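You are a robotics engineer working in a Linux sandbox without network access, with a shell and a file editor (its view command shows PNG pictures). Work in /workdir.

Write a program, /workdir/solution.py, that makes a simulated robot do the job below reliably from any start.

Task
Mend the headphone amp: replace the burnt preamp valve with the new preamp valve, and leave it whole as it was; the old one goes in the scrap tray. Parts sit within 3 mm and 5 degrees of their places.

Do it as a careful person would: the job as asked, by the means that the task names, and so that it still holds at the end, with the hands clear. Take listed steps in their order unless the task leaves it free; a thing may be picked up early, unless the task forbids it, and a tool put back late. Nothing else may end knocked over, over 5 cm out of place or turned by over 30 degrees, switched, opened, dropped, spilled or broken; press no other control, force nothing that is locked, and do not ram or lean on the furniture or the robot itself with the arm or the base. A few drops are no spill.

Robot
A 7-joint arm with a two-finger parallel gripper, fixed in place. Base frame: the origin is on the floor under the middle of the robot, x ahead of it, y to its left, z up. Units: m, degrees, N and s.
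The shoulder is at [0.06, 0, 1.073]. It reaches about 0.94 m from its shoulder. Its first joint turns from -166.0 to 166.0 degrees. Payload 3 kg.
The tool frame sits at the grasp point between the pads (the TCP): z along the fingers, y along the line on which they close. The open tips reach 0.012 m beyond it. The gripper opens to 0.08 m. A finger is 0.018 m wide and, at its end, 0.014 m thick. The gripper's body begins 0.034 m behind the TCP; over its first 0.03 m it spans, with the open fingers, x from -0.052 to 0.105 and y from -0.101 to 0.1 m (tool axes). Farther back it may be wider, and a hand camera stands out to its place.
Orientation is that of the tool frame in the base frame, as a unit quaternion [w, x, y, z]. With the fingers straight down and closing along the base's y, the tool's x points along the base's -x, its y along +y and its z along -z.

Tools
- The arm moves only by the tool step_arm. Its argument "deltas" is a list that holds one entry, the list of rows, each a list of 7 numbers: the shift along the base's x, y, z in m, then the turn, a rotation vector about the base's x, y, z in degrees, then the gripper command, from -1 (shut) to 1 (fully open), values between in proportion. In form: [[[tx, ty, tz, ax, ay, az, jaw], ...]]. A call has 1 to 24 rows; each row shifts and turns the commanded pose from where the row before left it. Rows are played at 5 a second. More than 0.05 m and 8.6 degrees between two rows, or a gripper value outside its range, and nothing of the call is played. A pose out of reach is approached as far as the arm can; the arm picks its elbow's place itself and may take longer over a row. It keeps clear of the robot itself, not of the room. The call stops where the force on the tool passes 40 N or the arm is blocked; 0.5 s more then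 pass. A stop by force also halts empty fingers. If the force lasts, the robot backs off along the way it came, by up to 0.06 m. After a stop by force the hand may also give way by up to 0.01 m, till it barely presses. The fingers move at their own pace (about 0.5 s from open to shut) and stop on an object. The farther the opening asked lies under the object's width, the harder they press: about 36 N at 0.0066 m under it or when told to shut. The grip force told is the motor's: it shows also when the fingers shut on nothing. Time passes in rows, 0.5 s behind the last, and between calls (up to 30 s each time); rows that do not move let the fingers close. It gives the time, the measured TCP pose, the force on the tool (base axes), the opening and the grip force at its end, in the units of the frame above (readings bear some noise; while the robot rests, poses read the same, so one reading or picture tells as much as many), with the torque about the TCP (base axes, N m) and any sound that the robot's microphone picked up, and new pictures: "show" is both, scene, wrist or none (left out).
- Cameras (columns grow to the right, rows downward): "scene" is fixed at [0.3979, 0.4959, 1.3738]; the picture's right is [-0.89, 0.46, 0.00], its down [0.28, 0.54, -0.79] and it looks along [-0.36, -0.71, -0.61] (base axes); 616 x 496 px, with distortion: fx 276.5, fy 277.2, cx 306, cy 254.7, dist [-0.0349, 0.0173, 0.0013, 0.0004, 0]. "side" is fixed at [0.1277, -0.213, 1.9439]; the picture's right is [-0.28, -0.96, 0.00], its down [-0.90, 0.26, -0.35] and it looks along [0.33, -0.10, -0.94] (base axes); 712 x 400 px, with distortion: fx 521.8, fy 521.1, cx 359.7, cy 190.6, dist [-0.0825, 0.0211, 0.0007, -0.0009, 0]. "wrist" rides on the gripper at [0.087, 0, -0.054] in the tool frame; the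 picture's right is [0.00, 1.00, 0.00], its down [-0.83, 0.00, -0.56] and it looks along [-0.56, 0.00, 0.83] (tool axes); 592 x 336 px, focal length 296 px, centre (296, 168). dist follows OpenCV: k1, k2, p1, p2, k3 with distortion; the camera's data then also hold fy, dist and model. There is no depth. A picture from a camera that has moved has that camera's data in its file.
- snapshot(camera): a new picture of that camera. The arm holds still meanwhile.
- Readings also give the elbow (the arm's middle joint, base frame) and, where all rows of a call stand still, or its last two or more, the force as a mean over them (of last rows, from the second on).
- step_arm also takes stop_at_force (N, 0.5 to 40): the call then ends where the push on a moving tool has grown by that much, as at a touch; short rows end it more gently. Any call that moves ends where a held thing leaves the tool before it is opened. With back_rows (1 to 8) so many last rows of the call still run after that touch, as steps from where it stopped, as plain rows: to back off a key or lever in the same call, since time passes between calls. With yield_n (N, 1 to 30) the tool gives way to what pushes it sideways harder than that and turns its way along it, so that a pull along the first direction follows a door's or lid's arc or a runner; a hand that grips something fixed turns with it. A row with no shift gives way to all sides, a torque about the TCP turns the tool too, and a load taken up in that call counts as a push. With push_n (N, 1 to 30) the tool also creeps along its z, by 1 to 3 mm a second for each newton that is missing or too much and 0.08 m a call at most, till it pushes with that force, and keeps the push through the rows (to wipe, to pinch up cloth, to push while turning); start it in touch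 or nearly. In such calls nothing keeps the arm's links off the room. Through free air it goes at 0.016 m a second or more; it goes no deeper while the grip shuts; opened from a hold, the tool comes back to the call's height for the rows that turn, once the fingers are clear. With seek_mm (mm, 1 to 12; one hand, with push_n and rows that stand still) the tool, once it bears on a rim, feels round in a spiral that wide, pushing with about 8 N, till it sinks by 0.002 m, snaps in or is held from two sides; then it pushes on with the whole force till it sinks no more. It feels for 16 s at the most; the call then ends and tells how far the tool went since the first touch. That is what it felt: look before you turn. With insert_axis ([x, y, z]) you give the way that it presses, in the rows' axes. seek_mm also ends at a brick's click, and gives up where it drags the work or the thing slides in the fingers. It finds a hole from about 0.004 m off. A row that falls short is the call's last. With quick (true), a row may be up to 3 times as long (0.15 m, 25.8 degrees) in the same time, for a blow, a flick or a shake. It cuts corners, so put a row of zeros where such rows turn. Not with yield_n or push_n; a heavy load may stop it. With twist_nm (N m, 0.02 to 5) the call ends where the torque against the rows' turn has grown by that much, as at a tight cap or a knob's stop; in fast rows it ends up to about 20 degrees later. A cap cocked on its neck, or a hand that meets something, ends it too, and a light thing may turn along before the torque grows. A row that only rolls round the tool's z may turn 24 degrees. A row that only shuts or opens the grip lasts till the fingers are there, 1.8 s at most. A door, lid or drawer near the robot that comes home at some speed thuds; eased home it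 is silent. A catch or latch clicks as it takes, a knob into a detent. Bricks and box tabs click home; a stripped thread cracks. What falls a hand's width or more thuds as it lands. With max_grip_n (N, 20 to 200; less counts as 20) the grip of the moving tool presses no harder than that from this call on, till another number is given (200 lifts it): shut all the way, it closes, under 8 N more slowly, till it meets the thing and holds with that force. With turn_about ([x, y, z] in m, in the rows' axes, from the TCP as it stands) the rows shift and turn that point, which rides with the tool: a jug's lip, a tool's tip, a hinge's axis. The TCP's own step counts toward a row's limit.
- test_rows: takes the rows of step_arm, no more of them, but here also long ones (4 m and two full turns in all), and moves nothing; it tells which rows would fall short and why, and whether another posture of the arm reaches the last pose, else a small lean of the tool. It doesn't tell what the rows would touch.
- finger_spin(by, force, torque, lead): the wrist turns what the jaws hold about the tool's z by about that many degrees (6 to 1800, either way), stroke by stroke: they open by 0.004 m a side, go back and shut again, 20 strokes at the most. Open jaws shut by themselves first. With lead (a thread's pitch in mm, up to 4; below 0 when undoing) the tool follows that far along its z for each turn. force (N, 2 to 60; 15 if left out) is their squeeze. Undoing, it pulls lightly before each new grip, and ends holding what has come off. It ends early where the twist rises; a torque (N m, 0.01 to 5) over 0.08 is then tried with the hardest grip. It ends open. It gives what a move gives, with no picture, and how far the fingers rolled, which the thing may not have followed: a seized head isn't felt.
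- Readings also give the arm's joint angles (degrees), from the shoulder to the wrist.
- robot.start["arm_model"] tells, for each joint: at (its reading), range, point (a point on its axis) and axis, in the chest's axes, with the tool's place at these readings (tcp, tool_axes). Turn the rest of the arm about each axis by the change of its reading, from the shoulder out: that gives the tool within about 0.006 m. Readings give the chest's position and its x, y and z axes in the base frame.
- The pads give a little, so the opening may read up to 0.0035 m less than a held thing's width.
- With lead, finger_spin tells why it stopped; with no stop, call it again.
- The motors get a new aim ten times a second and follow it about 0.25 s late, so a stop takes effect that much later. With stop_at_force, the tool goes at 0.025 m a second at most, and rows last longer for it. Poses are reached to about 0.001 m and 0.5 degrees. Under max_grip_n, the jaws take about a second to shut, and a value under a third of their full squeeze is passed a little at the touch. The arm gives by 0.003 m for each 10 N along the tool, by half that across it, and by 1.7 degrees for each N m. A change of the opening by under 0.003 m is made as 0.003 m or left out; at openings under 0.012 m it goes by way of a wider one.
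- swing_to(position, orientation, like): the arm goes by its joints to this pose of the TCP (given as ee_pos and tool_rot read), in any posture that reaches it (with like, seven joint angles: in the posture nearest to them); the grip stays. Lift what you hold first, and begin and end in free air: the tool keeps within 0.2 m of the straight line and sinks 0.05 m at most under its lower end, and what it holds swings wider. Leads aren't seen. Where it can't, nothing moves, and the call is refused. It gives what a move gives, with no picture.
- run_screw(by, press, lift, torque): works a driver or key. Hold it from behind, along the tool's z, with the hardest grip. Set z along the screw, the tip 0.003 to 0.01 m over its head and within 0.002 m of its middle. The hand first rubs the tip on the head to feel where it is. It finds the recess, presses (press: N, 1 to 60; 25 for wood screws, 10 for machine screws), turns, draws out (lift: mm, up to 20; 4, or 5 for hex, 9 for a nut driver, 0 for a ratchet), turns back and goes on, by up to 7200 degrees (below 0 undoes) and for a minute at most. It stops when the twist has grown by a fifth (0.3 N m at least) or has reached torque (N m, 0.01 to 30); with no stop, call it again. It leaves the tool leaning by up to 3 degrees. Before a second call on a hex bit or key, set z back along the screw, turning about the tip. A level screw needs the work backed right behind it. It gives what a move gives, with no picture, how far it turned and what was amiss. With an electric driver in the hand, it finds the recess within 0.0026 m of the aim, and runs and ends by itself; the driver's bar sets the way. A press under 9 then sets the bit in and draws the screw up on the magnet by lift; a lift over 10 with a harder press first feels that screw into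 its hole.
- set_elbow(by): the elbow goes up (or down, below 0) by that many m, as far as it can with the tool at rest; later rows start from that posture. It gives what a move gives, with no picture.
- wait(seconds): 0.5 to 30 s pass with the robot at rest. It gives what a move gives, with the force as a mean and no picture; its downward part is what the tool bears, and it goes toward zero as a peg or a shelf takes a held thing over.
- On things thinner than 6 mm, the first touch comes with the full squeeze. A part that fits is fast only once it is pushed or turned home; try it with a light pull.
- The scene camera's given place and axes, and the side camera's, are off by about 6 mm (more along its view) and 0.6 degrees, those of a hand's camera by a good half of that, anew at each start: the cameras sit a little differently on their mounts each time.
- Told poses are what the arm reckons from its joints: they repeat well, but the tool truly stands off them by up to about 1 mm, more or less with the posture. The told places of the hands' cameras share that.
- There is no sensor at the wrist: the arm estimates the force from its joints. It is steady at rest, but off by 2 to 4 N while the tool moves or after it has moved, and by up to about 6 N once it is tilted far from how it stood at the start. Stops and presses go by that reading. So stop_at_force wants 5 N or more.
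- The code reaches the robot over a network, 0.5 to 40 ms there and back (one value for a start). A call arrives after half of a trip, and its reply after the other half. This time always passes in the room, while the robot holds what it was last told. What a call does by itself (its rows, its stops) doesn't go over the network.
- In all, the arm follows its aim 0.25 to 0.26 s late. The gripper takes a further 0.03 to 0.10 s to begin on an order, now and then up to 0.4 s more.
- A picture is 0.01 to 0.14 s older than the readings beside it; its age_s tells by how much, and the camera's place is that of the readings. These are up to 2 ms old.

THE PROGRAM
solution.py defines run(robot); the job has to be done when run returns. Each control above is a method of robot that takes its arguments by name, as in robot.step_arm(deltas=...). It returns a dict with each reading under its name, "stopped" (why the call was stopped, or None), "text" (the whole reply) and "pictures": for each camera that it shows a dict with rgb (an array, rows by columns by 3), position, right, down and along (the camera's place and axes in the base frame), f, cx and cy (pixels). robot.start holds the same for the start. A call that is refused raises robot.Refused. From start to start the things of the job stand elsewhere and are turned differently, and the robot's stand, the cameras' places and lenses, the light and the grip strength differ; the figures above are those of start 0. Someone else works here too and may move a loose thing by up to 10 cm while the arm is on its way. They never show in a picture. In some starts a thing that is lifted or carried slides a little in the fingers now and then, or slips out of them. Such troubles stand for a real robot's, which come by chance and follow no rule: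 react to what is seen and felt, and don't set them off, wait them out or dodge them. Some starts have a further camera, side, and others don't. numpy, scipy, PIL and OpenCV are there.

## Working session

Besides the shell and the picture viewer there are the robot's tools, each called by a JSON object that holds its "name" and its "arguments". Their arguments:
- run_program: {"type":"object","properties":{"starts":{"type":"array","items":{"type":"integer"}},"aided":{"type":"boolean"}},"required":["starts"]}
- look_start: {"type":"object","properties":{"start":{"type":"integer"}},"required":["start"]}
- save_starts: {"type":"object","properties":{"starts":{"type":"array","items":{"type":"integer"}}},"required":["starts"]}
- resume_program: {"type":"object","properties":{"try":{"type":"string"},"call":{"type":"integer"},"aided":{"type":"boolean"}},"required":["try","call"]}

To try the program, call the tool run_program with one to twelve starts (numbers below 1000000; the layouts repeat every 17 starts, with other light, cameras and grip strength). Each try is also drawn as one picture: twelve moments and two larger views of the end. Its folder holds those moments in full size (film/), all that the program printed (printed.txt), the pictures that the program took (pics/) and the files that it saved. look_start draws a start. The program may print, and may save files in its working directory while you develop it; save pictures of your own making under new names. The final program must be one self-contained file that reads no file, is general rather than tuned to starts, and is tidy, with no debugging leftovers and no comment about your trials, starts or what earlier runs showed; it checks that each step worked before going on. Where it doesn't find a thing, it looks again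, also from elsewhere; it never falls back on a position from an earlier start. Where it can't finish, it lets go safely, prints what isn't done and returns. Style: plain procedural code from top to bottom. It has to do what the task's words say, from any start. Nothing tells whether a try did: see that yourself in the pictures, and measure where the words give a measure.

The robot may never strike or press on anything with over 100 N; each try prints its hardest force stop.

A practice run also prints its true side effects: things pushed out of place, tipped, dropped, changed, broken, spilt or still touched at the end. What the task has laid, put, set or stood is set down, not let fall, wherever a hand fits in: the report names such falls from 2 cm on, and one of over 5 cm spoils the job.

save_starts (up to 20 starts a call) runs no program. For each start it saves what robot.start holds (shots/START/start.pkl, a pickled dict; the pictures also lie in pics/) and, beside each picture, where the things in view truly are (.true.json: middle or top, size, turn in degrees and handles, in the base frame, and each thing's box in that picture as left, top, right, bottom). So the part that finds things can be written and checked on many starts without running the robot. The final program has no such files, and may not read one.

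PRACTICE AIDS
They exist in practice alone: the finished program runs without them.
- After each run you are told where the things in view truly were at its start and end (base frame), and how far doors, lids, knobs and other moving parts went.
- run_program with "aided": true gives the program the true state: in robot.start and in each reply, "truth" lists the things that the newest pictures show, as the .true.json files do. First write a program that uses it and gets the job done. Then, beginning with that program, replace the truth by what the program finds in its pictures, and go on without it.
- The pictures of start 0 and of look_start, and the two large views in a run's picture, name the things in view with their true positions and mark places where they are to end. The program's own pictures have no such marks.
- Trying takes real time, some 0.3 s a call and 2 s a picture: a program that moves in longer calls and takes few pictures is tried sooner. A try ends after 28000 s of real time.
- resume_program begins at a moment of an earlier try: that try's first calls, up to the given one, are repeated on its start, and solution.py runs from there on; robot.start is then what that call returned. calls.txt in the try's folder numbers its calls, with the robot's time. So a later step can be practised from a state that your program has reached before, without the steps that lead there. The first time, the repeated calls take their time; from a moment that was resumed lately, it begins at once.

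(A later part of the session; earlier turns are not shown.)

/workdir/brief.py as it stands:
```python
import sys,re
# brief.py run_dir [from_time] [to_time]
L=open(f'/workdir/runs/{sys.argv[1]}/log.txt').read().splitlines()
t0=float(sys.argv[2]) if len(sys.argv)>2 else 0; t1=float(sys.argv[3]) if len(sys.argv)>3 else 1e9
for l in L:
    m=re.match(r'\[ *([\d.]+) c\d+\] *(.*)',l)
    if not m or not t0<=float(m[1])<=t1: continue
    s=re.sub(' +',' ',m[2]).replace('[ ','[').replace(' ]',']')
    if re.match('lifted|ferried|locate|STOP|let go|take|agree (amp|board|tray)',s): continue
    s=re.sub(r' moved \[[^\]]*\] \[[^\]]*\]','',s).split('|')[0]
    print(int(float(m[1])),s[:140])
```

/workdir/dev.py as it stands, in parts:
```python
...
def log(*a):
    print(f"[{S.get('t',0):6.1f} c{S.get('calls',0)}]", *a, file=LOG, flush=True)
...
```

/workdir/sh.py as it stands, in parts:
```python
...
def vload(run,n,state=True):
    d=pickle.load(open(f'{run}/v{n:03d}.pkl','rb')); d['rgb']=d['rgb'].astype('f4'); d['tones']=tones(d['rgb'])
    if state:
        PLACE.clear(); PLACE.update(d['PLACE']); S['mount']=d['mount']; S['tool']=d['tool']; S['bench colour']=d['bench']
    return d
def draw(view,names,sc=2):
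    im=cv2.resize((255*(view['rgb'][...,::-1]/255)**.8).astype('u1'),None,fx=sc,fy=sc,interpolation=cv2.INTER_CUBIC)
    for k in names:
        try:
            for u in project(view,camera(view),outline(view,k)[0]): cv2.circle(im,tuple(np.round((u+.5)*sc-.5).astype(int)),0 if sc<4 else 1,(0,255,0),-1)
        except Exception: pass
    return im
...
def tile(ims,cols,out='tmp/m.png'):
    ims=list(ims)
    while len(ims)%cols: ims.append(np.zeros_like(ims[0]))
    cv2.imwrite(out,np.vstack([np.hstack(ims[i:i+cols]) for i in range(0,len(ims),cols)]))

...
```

```bash
cd /workdir && sed -n '/DROP/,$p' runs/015_start6/log.txt | sed 's/  */ /g' | cut -c1-230 | head -16; echo; python brief.py 015_start5 235 345 | grep -v 'agree.*0\.[01]. col'; echo; python brief.py 015_start4 690 760 | head -8;  python brief.py 015_start4 0 760 | grep -E 'DROP|found (shield|old)'; echo; python brief.py 015_start9 0 1200 | grep -E 'DROP|found (guard|old|shield)|TROUBLE|plan (guard|old)'
```

```text
[ 150.4 c74] DROP new foot [ 453. -182.5 785.8] amp frame [-112.6 -189.5 46. ]
[ 150.4 c74] TROUBLE the new valve slipped out of the fingers | tcp [ 463.1 -185.1 797.4] F [1.6, 1.8, 0.6] gap 0 gf 0.0 J [-17 24 -6 129 -2 52 -7]
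[ 150.4 c74] locate new
[ 171.0 c86] agree new [19, 20, 21] 0.13 col 0.21 moved [-1.8 4.3 -0.3] [3.9 3.5 4.1] err [-18.8 -4.8 35.3] lean 94.4/90
[ 171.0 c86] agree new [19, 20, 21] 0.00 col 0.00 moved [0. 0. 0.] [0. 0. 0.] err [ 64.5 -192.3 70.8] lean 0.0/90
[ 171.0 c86] agree new [19, 20, 21] 0.07 col 0.05 moved [ 0.5 -6.7 -2.5] [-1.9 1.4 -0. ] err [125.2 31.4 27.4] lean 2.4/90
[ 171.0 c86] recognise new [19, 20, 21] [(0.54, 496, -182, 750), (0.4, 498, -184, 749), (0.39, 497, -184, 749), (0.35, 497, -176, 748)]
[ 171.0 c86] found new room [ 496.1 -182.3 750.3] lean 90.9 yaw -116.8
[ 171.0 c86] plan new board 10.7 0.2s [-7. 0. 35.] tilt 45 hand 46 [-22. 45. 0. 100. -2. 80. -2.]
[ 171.0 c86] take new
[ 181.5 c89] STOP stopped in row 7: the force on the tool passed its limit at 40 N (the readings are from after the stop); the c z 0.8245 F [-1.1, 1.9, 3.2] gap 0.0799
[ 181.5 c89] TROUBLE the arm was stopped in row 7: the force on the tool passed i | tcp [ 503.8 -184.4 824.5] F [-1.1, 1.9, 3.2] gap 0.0799 gf 0.0 J [-20 38 -1 102 -2 86 -2]
[ 181.5 c89] plan new board 10.7 0.2s [-7. 0. 35.] tilt 45 hand 46 [-22. 45. 0. 100. -2. 80. -2.]
[ 181.5 c89] take new
[ 186.3 c92] STOP stopped in row 7: the force on the tool passed its limit at 40 N (the readings are from after the stop); the c z 0.8233 F [0.9, 0.9, 0.1] gap 0.0799
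[ 186.3 c92] TROUBLE the arm was stopped in row 7: the force on the tool passed i | tcp [ 503.9 -184.7 823.3] F [0.9, 0.9, 0.1] gap 0.0799 gf 0.0 J [-21 38 -1 103 -2 85 -2]

244 recognise shield [26, 27, 28] [(0.26, 277, -592, 754), (0.24, 361, -590, 812), (0.24, 277, -590, 752), (0.23, 297, -539, 779)]
261 agree shield [29, 30, 31] 0.23 col 0.48 err [-52.9 26.3 9.7] lean 173.9/90
261 recognise shield [29, 30, 31] [(0.27, 258, -571, 820), (0.26, 258, -571, 820), (0.26, 257, -571, 819), (0.26, 259, -570, 819)]
278 agree shield [32, 33, 34] 0.21 col 0.32 err [-69.2 47.4 65.6] lean 5.7/90
278 recognise shield [32, 33, 34] [(0.41, 330, -619, 756), (0.4, 330, -619, 756), (0.4, 330, -619, 756), (0.21, 333, -603, 763)]
296 recognise shield [35, 36, 37, 38] [(0.45, 749, 352, 768), (0.44, 746, 356, 762), (0.43, 654, -200, 763), (0.39, 745, 349, 778)]
316 agree shield [39, 40, 41] 0.26 col 0.50 err [410.9 971.7 5.8] lean 166.9/90
316 recognise shield [39, 40, 41] [(0.44, 866, 282, 788), (0.44, 869, 286, 789), (0.43, 875, 291, 784), (0.42, 869, 290, 782)]
330 agree shield [42, 43, 44] 0.46 col 0.47 err [534.3 897.8 37.] lean 8.8/90
330 found shield room [864.3 278.8 793.] lean 8.8 yaw 90.2
330 plan shield aside inf 0.7s
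330 plan shield lying inf 3.2s
330 TROUBLE the hand has no room to take the valve shield 

698 recognise guard [80, 81, 82, 83] [(0.19, 492, -353, 805), (0.19, 488, -357, 805), (0.18, 499, -333, 778), (0.14, 490, -334, 783)]
719 agree guard [84, 85, 86] 0.14 col 0.31 err [-17.8 18.2 3.1] lean 2.9/64
719 agree guard [84, 85, 86] 0.07 col 0.13 err [72.7 -67.3 60.1] lean 2.3/64
719 recognise guard [84, 85, 86] [(0.22, 546, -392, 760), (0.2, 519, -384, 790), (0.19, 502, -352, 755), (0.19, 510, -372, 802)]
738 agree guard [87, 88, 89] 0.25 col 0.39 err [26.9 -20.4 -36.3] lean 94.7/64
738 agree guard [87, 88, 89] 0.10 col 0.28 err [68.2 -64.2 63.3] lean 1.6/64
738 recognise guard [87, 88, 89] [(0.25, 539, -383, 783), (0.23, 546, -379, 784), (0.17, 526, -387, 793), (0.17, 522, -418, 795)]
738 TROUBLE there is no safe place to look from 
264 DROP guard foot [409.9 -295.2 774.8] amp frame [100.4 -200.7 34.7]
293 DROP shield foot [550.5 -356.2 862.] amp frame [-0.6 -85. 121.9]
332 found shield room [551.7 -362.4 773.3] lean 0.2 yaw 180.0
359 DROP old foot [606.4 58.3 781.2] amp frame [-229.7 -434.8 41.]
388 found old tray [613.8 29. 754.7] lean 89.3 yaw 1.7
469 DROP shield foot [561.7 -382.1 862.7] amp frame [0.6 -57. 122.4]
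509 found shield room [550. -355.8 773.3] lean 0.2 yaw 180.0
559 found shield amp [586.3 -433. 823.3] lean 0.0 yaw -154.5
578 DROP guard foot [518.1 -341.5 832.3] amp frame [22.1 -112. 92.]

141 DROP new foot [516.8 278.7 782.5] amp frame [-272.7 258. 42.5]
141 TROUBLE the new valve slipped out of the fingers 
285 plan guard aside 1.9 0.2s [0. 0. 107.] tilt 0 hand 0 [-2. 34. 0. 97. -0. 50. 9.]
312 DROP guard foot [608.7 37.1 882.2] amp frame [-137.4 37.7 142.2]
312 TROUBLE the valve guard slipped out of the fingers 
509 TROUBLE the valve guard is not to be found 
692 TROUBLE the valve guard is not to be found 
820 found guard room [654.8 143.5 767.1] lean 90.2 yaw 36.5
820 plan guard aside 5.4 0.3s [0. 0. 108.] tilt 45 hand 45 [27. 40. 0. 113. -73. 47. -38.]
841 TROUBLE the fingers met something on the way to the valve guard 
864 found guard room [658.7 146.5 767.2] lean 90.2 yaw 36.5
864 plan guard aside 5.5 0.3s [0. 0. 108.] tilt 45 hand 45 [27. 40. 0. 112. -72. 47. -39.]
885 TROUBLE the fingers met something on the way to the valve guard 
908 found guard room [668.1 154.3 767.5] lean 90.1 yaw 36.9
908 plan guard aside 5.4 0.3s [0. 0. 108.] tilt 45 hand 45 [27. 41. 0. 110. -71. 47. -40.]
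972 DROP shield foot [728.9 -67.2 862.7] amp frame [0.1 -42.5 122.6]
972 TROUBLE the valve shield slipped out of the fingers 
1009 found shield amp [736.8 -25.4 823.1] lean 0.0 yaw -10.7
1045 plan old tray 2.1 0.3s [0. 0. 46.] tilt 0 hand 0 [-2. 39. 0. 97. -0. 44. 39.]
1064 DROP old foot [731.3 -52.8 807.5] amp frame [0.2 -27.9 67.3]
1064 TROUBLE the burnt valve slipped out of the fingers 
1103 found old room [771.3 -4.5 800.6] lean 89.1 yaw -64.4
1103 plan old tray inf 4.1s
1103 plan old lying inf 4.2s
1103 TROUBLE the hand has no room to take the burnt valve 
```

View /workdir/runs/015_start6/film.png

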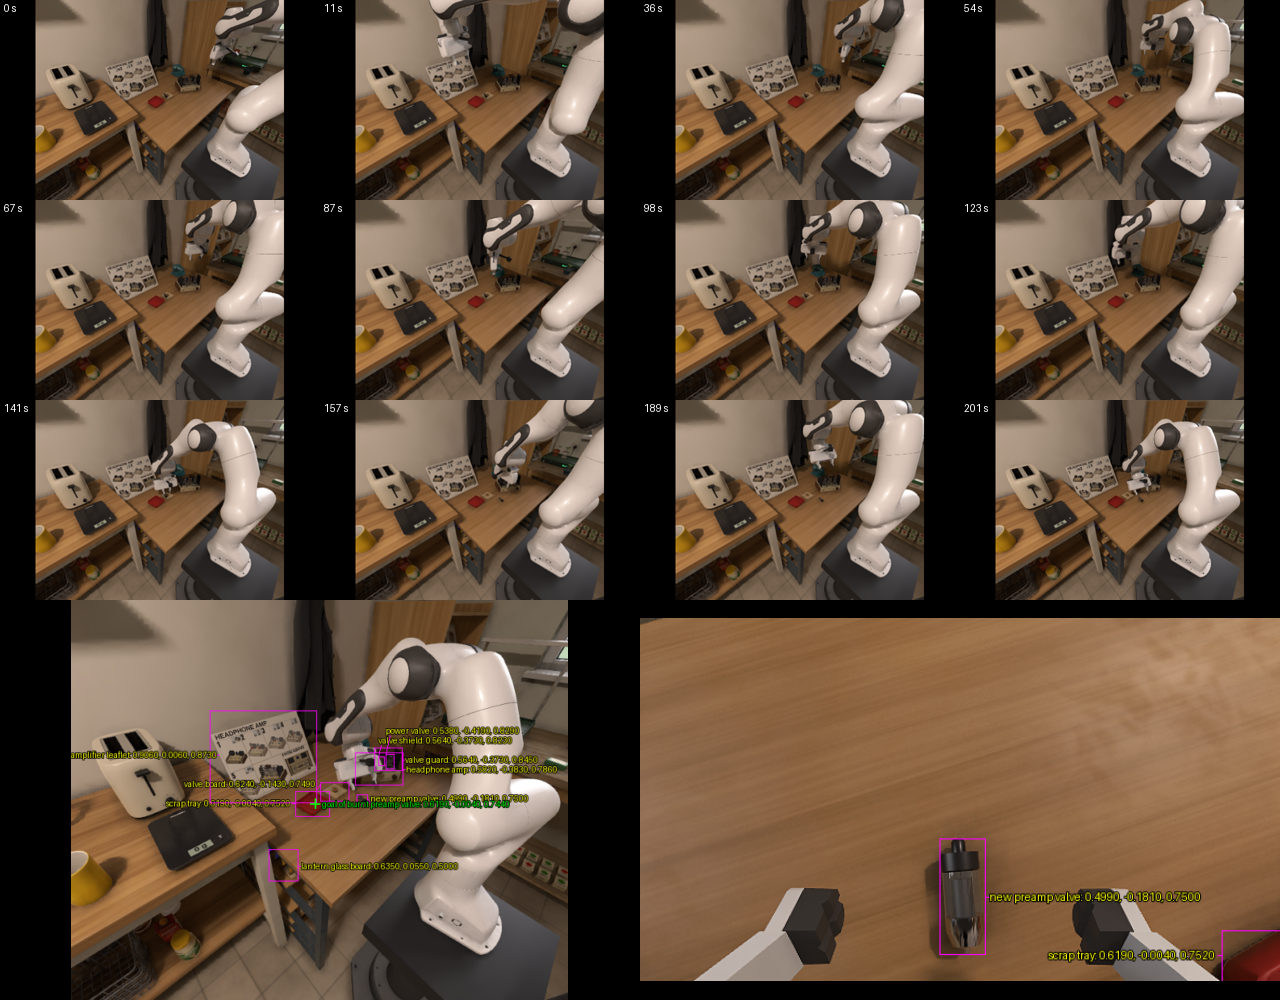

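```bash
cd /workdir && python brief.py 015_start9 312 900 | grep -v 'agree.*0\.[01]. col' | cut -c1-125| head -50; cat > t5.py <<'EOF'
exec(open('sh.py').read())
import re
ims=[]
k9=[int(x) for x in re.findall(r'agree guard \[([\d, ]+)\]',open('runs/015_start9/log.txt').read().split('found guard')[0])[-1].split(',')]
for run,ks,nm in (('015_start5',(32,33,34),'shield'),('015_start4',(84,85,86),'guard'),('015_start9',k9,'guard')):
  for k in ks:
    v=vload('runs/'+run,k); ims.append(draw(v,[],1))
tile(ims,3)
EOF
OMP_NUM_THREADS=1 python t5.py
```

```text
312 DROP guard foot [608.7 37.1 882.2] amp frame [-137.4 37.7 142.2]
312 TROUBLE the valve guard slipped out of the fingers 
328 recognise guard [35, 36, 37] [(0.16, 641, 123, 769), (0.14, 641, 117, 774), (0.14, 638, 190, 773), (0.12, 654, 121, 801)]
346 recognise guard [38, 39, 40] [(0.1, 637, 159, 808), (0.09, 637, 153, 810), (0.07, 630, 160, 808), (0.07, 672, 216, 774)]
368 recognise guard [41, 42, 43, 44] [(0.09, 619, 183, 751), (0.09, 624, 177, 763), (0.08, 418, 643, 806), (0.08, 589, 167, 7
390 recognise guard [45, 46, 47] [(0.19, 654, 174, 770), (0.14, 647, 185, 766), (0.1, 679, 207, 764), (0.07, 638, 197, 770)]
408 recognise guard [48, 49, 50] [(0.13, 663, 190, 782), (0.11, 662, 195, 778), (0.09, 610, 153, 777), (0.07, 675, 150, 793)]
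430 recognise guard [51, 52, 53] [(0.08, 569, 651, 797), (0.08, 569, 652, 804), (0.05, 535, 679, 796), (0.05, 524, 690, 804)]
449 recognise guard [54, 55, 56] [(0.13, 647, 185, 775), (0.13, 650, 189, 793), (0.12, 642, 178, 809), (0.09, 679, 212, 775)]
469 recognise guard [57, 58, 59] [(0.14, 686, 184, 781), (0.1, 686, 196, 786), (0.09, 678, 211, 763), (0.08, 687, 198, 795)]
488 recognise guard [60, 61, 62] [(0.07, 304, 873, 819), (0.07, 300, 886, 797), (0.06, 299, 876, 810), (0.06, 327, 885, 774)]
509 recognise guard [63, 64, 65, 66] [(0.15, 616, 168, 809), (0.13, 618, 168, 812), (0.1, 629, 196, 782), (0.09, 652, 219, 78
509 TROUBLE the valve guard is not to be found 
530 recognise guard [67, 68, 69] [(0.25, 642, 189, 767), (0.14, 639, 190, 770), (0.11, 649, 117, 800), (0.11, 677, 111, 806)]
550 recognise guard [70, 71, 72] [(0.13, 652, 179, 768), (0.12, 645, 188, 771), (0.1, 678, 211, 764), (0.07, 663, 141, 802)]
570 recognise guard [73, 74, 75, 76] [(0.09, 250, 728, 794), (0.08, 614, 184, 761), (0.08, 669, 221, 755), (0.07, 670, 227, 7
591 recognise guard [77, 78, 79] [(0.05, 258, 732, 781), (0.05, 258, 731, 791), (0.04, 313, 862, 812), (0.04, 311, 781, 795)]
612 recognise guard [80, 81, 82] [(0.2, 648, 176, 778), (0.15, 646, 185, 767), (0.1, 680, 207, 761), (0.07, 643, 163, 805)]
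630 recognise guard [83, 84, 85] [(0.17, 689, 202, 754), (0.1, 681, 210, 762), (0.07, 680, 223, 765), (0.06, 669, 220, 763)]
649 recognise guard [86, 87, 88] [(0.06, 292, 756, 812), (0.05, 331, 865, 794), (0.05, 341, 874, 767), (0.05, 326, 884, 791)]
670 recognise guard [89, 90, 91, 92] [(0.15, 628, 166, 796), (0.15, 629, 166, 795), (0.09, 599, 145, 813), (0.09, 628, 196, 7
692 recognise guard [93, 94, 95] [(0.12, 651, 193, 753), (0.12, 648, 171, 804), (0.12, 648, 185, 751), (0.1, 631, 168, 790)]
692 TROUBLE the valve guard is not to be found 
710 recognise guard [96, 97, 98] [(0.17, 625, 176, 767), (0.13, 628, 177, 780), (0.11, 653, 116, 800), (0.09, 696, 92, 790)]
729 recognise guard [99, 100, 101] [(0.19, 655, 180, 777), (0.12, 647, 184, 773), (0.08, 678, 211, 771), (0.07, 607, 182, 780
753 recognise guard [102, 103, 104, 105] [(0.09, 684, 210, 753), (0.08, 669, 223, 757), (0.08, 611, 184, 765), (0.07, 583, 16
774 recognise guard [106, 107, 108] [(0.11, 676, 201, 783), (0.1, 677, 207, 772), (0.07, 669, 220, 765), (0.06, 671, 216, 784
794 recognise guard [109, 110, 111] [(0.39, 652, 141, 768), (0.37, 650, 139, 767), (0.14, 634, 176, 809), (0.12, 678, 212, 77
820 agree guard [112, 113, 114] 0.44 col 0.42 err [-13.2 -9.5 -0.9] lean 90.2/90
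820 recognise guard [112, 113, 114] [(0.08, 650, 194, 759), (0.08, 653, 198, 754), (0.07, 658, 166, 801), (0.06, 761, 134, 80
820 found guard room [654.8 143.5 767.1] lean 90.2 yaw 36.5
820 plan guard aside 5.4 0.3s [0. 0. 108.] tilt 45 hand 45 [27. 40. 0. 113. -73. 47. -38.]
834 agree guard [115] 0.29 col 0.36 err [-10.9 -7.8 -0.9] lean 90.2/90
841 TROUBLE the fingers met something on the way to the valve guard 
864 agree guard [116, 117, 118] 0.46 col 0.43 err [-9.3 -6.5 -0.8] lean 90.2/90
864 recognise guard [116, 117, 118] [(0.2, 695, 201, 767), (0.18, 695, 200, 767), (0.07, 667, 205, 766), (0.07, 627, 186, 766
864 found guard room [658.7 146.5 767.2] lean 90.2 yaw 36.5
864 plan guard aside 5.5 0.3s [0. 0. 108.] tilt 45 hand 45 [27. 40. 0. 112. -72. 47. -39.]
878 agree guard [119] 0.28 col 0.35 err [-7.5 -4.6 -0.8] lean 90.2/90
885 TROUBLE the fingers met something on the way to the valve guard 
```

View /workdir/tmp/m.png

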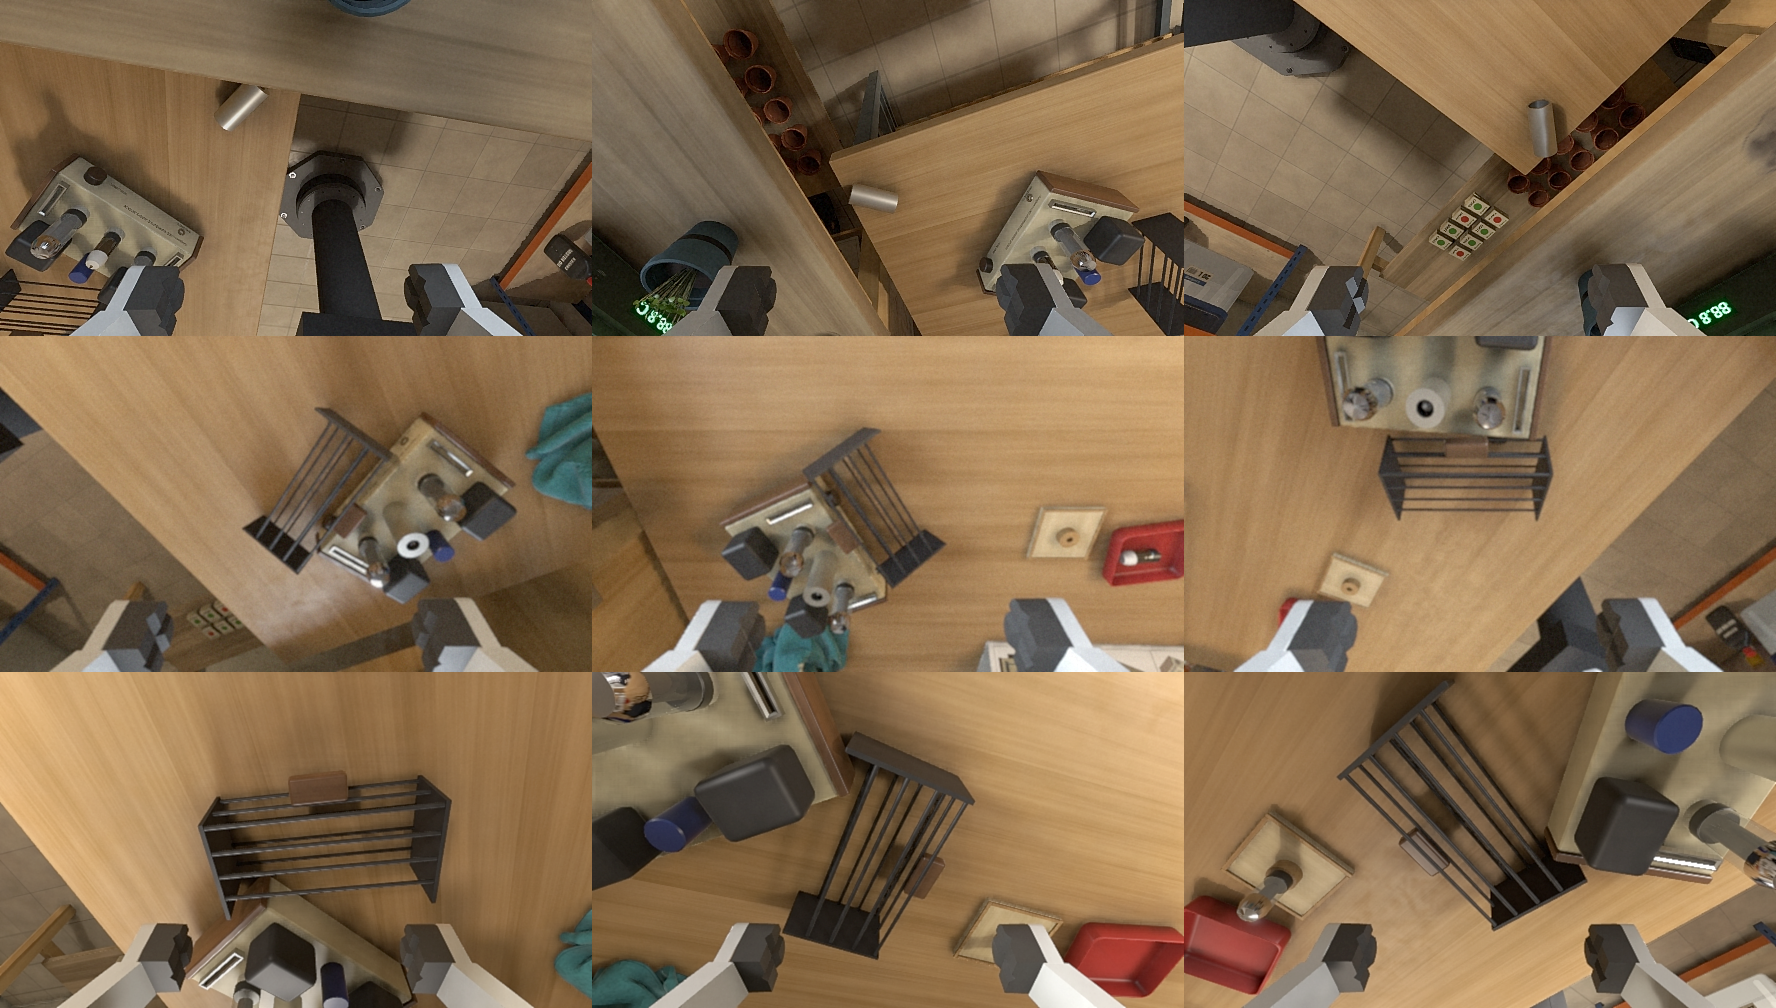

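```bash
cd /workdir && ls && wc -l src/*.py && cat build.sh && cat src/a_models.py
```

```text
__pycache__
brief.py
build.sh
dev.py
dims.py
dims2.py
final.py
lib0.py
lib1.py
mont.py
off.py
ortho.py
ov.py
pics
rect.py
runs
sh.py
shots
solution.py
src
src_bak12
start0
summ.py
t1.py
t2.py
t3.py
t4.py
t5.py
t6.py
t7.py
t8.py
t9.py
tmp
vis0.py
  231 src/a_models.py
  319 src/b_vision.py
  227 src/c_arm.py
  172 src/d_look.py
  337 src/e_job.py
 1286 total
#!/bin/sh
cd /workdir; cat src/a_models.py src/b_vision.py src/c_arm.py src/d_look.py src/e_job.py > final.py
if [ "$1" = final ]; then cp final.py solution.py; else cat final.py dev.py > solution.py; fi
python -m py_compile solution.py && wc -l final.py
"""Mend the headphone amp: swap the burnt preamp valve for the new one.

The new valve is first stood up in the holder on its board, so that it can be taken from
above. Then guard and shield are set aside, the burnt valve is laid in the scrap tray, and
new valve, shield and guard go onto the amp. Everything is found with the hand camera, by
matching simple solid models of the parts to colours and edges.
"""
import functools
import itertools
import operator

import cv2
import numpy as np
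from scipy.spatial import ConvexHull
from scipy.spatial.transform import Rotation

TABLE = 0.74  # height of the bench top
UP = np.array([0.0, 0.0, 1.0])

S = {}       # the robot, its last reading, the camera's mount, the map of the bench
PLACE = {}   # thing -> (frame, pose in it); a frame is "room", "tool" or another thing


class Trouble(Exception):
    """A step did not go as planned; the job is taken up again from a fresh look."""


# ---------------------------------------------------------------- poses (4 x 4, metres)

inv = np.linalg.inv
first = operator.itemgetter(0)


def unit(v):
    return np.asarray(v, float) / np.linalg.norm(v, axis=-1, keepdims=True)


def pose(shift=(0, 0, 0), turn=(0, 0, 0)):
    """A pose from a position and a rotation vector in degrees."""
    T = np.eye(4)
    T[:3, :3] = cv2.Rodrigues(np.radians(np.array(turn, float)))[0]
    T[:3, 3] = shift
    return T


def yawed(degrees):
    return pose(turn=(0, 0, degrees))


def raised(T, height):
    return pose((0, 0, height)) @ T


def carry(T, points):
    return np.asarray(points) @ T[:3, :3].T + T[:3, 3]


def turn_between(A, B):
    return Rotation.from_matrix(B[:3, :3] @ A[:3, :3].T).as_rotvec(degrees=True)


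def heading(v):
    return np.degrees(np.arctan2(v[1], v[0]))


def lean(T):
    """The angle between a pose's z axis and the vertical."""
    return np.degrees(np.arccos(np.clip(T[2, 2], -1, 1)))


def where(name, tool=None):
    """The pose of a thing in the room."""
    if name == "room":
        return np.eye(4)
    if name == "tool":
        return S["tool"] if tool is None else tool
    frame, T = PLACE[name]
    return where(frame, tool) @ T


def middle(name):
    return carry(where(name), MIDDLE[name])


def riding_on(name):
    """A thing and all that sits on it."""
    return [name] + [n for n, (frame, _) in PLACE.items() if frame == name]


def held():
    return next(iter(riding_on("tool")[1:]), None)


def doubt(name):
    """Mark a thing, and the light things that lie loose near it, for a fresh look."""
    S["unsure"] |= {name} | {n for n in riding_on("room")[1:]
                             if n != "amp" and np.linalg.norm((middle(n) - middle(name))[:2]) < 0.1}


# ---------------------------------------------------------------- the parts (millimetres)

MOUNT = pose((0.0866, 0, -0.0536), (0, -34.21, 0)) @ yawed(90)  # the hand camera, as told


def block(x, y, z, rounding=0):
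    corners = np.array(list(itertools.product(
        *[(min(side) + rounding, max(side) - rounding) for side in (x, y, z)])), float)
    if not rounding:
        return corners
    ball = unit([v for v in itertools.product(range(3), repeat=3) if max(v) == 2])
    return np.vstack([c + rounding * ball * np.sign(c - corners.mean(0)) for c in corners])


def lathe(profile, x=0, y=0, sides=24):
    """A round body about an upright axis, from (height, radius) pairs."""
    a = np.arange(sides) * 2 * np.pi / sides
    return np.vstack([np.c_[x + r * np.cos(a), y + r * np.sin(a), np.full(sides, z)]
                      for z, r in profile])


def drum(bottom, top, radius, x=0, y=0):
    return lathe([(bottom, radius), (top, radius)], x, y)


def bar(y, z):
    return lathe([(-84.5, 1.7), (84.5, 1.7)], y, z, 12)[:, [2, 0, 1]]


def solid(paint, points):
    """The convex hull of the points, with its planes and edges, in metres."""
    points = points / 1000
    hull = ConvexHull(points)
    normals = hull.equations[:, :3]
    edges = np.array([[*np.delete(face, k), i, j]
                      for i, face in enumerate(hull.simplices)
                      for k, j in enumerate(hull.neighbors[i])
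                      if j > i and normals[i] @ normals[j] < 0.9999])
    centre = points.mean(0)
    return dict(paint=paint, ends=points[edges[:, :2]], sides=normals[edges[:, 2:]],
                planes=np.unique(hull.equations.round(7), axis=0), points=points,
                centre=centre, radius=np.linalg.norm(points - centre, axis=1).max())


def valve(body, cap):
    return [("black", lathe([(0, 2.2), (2.5, 3.9), (8, 3.9)])), ("black", drum(8, 18.1, 10.6)),
            (body, drum(18.1, 40.7, 10.2)), (cap, lathe([(40.7, 10.2), (48.5, 10.2), (55.5, 7.5)]))]


def shapes():
    """Each thing stands on z = 0. The amp's origin is under its preamp socket, y to its back."""
    amp = [("brass", block((-99.6, 99.6), (-38.8, 91), (4.5, 49.9), 2)),
           ("blue", drum(50, 85.3, 11.6, 0, 68)),
           ("knob", drum(-50.8, -38.8, 11.4, 68.2, 26.6)[:, [0, 2, 1]]),
           ("china", drum(50, 59, 12.2)), ("bore", drum(58, 59.05, 4.2))]
    guard = [("black", bar(0, 88.1)), ("handle", block((-21.6, 21.6), (-5.8, 5.8), (90, 111), 2))]
    board = [("ply", block((-41, 41), (-41, 41), (0, 6))),
             ("table", drum(6, 18, 14.1)), ("hole", drum(17, 18.05, 4.2))]
    tray = [("red", block((-52, 52), (-47, 47), (0, 4)))]
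    for s in (-1, 1):
        amp += [("walnut", block((s * 99.6, s * 107.3), (-39.2, 91.5), (3.7, 51.1))),
                ("black", block((s * 36.3, s * 87.8), (46.4, 85.7), (45, 92), 6.2)),
                ("chrome", block((s * 80.7, s * 89.8), (-31.7, 31.7), (50, 57))),
                ("china", drum(50, 58.6, 12.2, s * 52)), ("black", drum(58.6, 68.8, 13, s * 52)),
                ("glass", drum(68.8, 108, 13.1, s * 52)),
                ("chrome", lathe([(108, 13.1), (113.8, 13.1), (122.5, 9.6)], s * 52)),
                ("chrome", drum(122.5, 127, 1.5, s * 52))]
        guard += [("black", block((s * 84.5, s * 87.7), (-27.9, 27.9), (0, 91.9)))]
        guard += [("black", bar(s * 25, 21.9 + 22.1 * k)) for k in range(4)]
        board += [("table", block((s * 41, s * 45), (-45, 45), (0, 9))),
                  ("table", block((-41, 41), (s * 41, s * 45), (0, 9)))]
        tray += [("red", block((s * 51, s * 54.5), (-46, 46), (3, 24.2))),
                 ("red", block((-51, 51), (s * 46, s * 49.5), (3, 24.2)))]
    shield = [("mirror", drum(0, 65.9, 15.6)), ("lid", drum(65.9, 66, 15.6)),
              ("bore", drum(65, 66.05, 7.1)), ("bore", drum(-0.05, 1, 14))]
    pad = block((-11, 11), (-2, 17), (-12, 13))
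    finger = [("finger", pad),
              ("finger", np.vstack([pad[pad[:, 2] < 0], block((-13, 13), (0, 30), (-40, -30))]))]
    tip = block((-9.5, 9.5), (0, 14), (-12, 12))
    jaw = [("finger", tip),
           ("finger", np.vstack([tip[tip[:, 2] < 0], block((-11, 11), (0, 30), (-40, -30))]))]
    hand = [("hand", block((-36, 36), (-106, 106), (-100, -33))),
            ("hand", block((-55, -32), (-17, 17), (-80, -43))), ("hand", drum(-260, -100, 58)),
            ("hand", carry(pose(1000 * MOUNT[:3, 3], (0, -34, 0)), block(*[(-16, 16)] * 3)))]
    return dict(amp=amp, guard=guard, shield=shield, board=board, tray=tray,
                finger=finger, jaw=jaw, hand=hand,
                new=valve("glass", "chrome"), old=valve("soot", "white"))


MODEL = {name: [solid(*part) for part in parts] for name, parts in shapes().items()}
POINTS = {name: np.vstack([s["points"] for s in model]) for name, model in MODEL.items()}
MIDDLE = {name: (p.min(0) + p.max(0)) / 2 for name, p in POINTS.items()}
TITLE = dict(amp="amp", guard="valve guard", shield="valve shield", board="valve board",
             tray="scrap tray", new="new valve", old="burnt valve")

# Height of each part's foot over the bench when it is home on the amp, or in the board's holder.
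SEAT = dict(guard=0.05, shield=0.05, old=0.051, new=0.051)
HOLDER = pose((0, 0, 0.010))
HEADROOM = dict(guard=0.072, shield=0.072, old=0.016, new=0.016)  # the lift that frees it to the front
HOMES = {name: [("amp", pose((0, 0, SEAT[name])))] + [("board", HOLDER)] * (name == "new") for name in SEAT}

FIXTURES = ("amp", "tray", "board")
ROUND = ("shield", "old", "new")


def resting(name, tilt=(0, 0, 0), level=TABLE):
    """The pose of a thing that is tilted so and rests on a level top, its middle over the origin."""
    T = pose(turn=tilt)
    x, y, _ = carry(T, MIDDLE[name])
    return pose((-x, -y, level - min(carry(T, POINTS[name])[:, 2].min(), 0))) @ T


# How each thing may be found, and after how many degrees of turning it looks the same again.
STANCES = dict(amp=[(resting("amp"), 360)], tray=[(resting("tray"), 180)], board=[(resting("board"), 90)],
               guard=[(resting("guard"), 180), (resting("guard", (90, 0, 0)), 360)],
               **{name: [(resting(name, (0, tilt, 0), TABLE + level), 360 if tilt else 10)
                         for tilt in (0, 90) for level in (0.002, 0.05)] for name in ROUND})
STANCES["shield"].append((resting("shield", (0, 180, 0)), 10))

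# Colours relative to the bench, as logarithms of (brightness, red/green, green/blue): mean, spread.
COLOUR = dict(
    table=((0, 0, 0), (0.4, 0.055, 0.11)), brass=((0, -0.17, -0.14), (0.45, 0.05, 0.09)),
    black=((-0.9, -0.2, -0.32), (0.38, 0.07, 0.1)), blue=((-0.57, -0.36, -0.8), (0.45, 0.11, 0.22)),
    walnut=((-0.55, 0.05, -0.07), (0.3, 0.07, 0.12)), knob=((-0.7, -0.08, -0.19), (0.3, 0.08, 0.12)),
    handle=((-0.4, 0.06, -0.06), (0.35, 0.09, 0.12)), glass=((-0.35, -0.21, -0.3), (0.28, 0.06, 0.1)),
    chrome=((-0.35, -0.17, -0.27), (0.5, 0.09, 0.14)), lid=((0.1, -0.21, -0.29), (0.45, 0.06, 0.09)),
    hole=((-0.9, 0.02, -0.03), (0.45, 0.15, 0.18)), bore=((-0.95, -0.1, -0.13), (0.5, 0.13, 0.17)),
    ply=((0.25, -0.13, -0.13), (0.25, 0.04, 0.06)), red=((-0.5, 0.7, -0.3), (0.45, 0.25, 0.1)),
    china=((0.2, -0.19, -0.25), (0.35, 0.05, 0.08)), white=((0.35, -0.19, -0.25), (0.35, 0.07, 0.1)),
    soot=((-0.9, -0.03, -0.03), (0.4, 0.1, 0.15)))
TO_TONES = np.array([[1 / 3, 1 / 3, 1 / 3], [1, -1, 0], [0, 1, -1]])
LOG_RGB = {paint: inv(TO_TONES) @ mean for paint, (mean, _) in COLOUR.items()}
```

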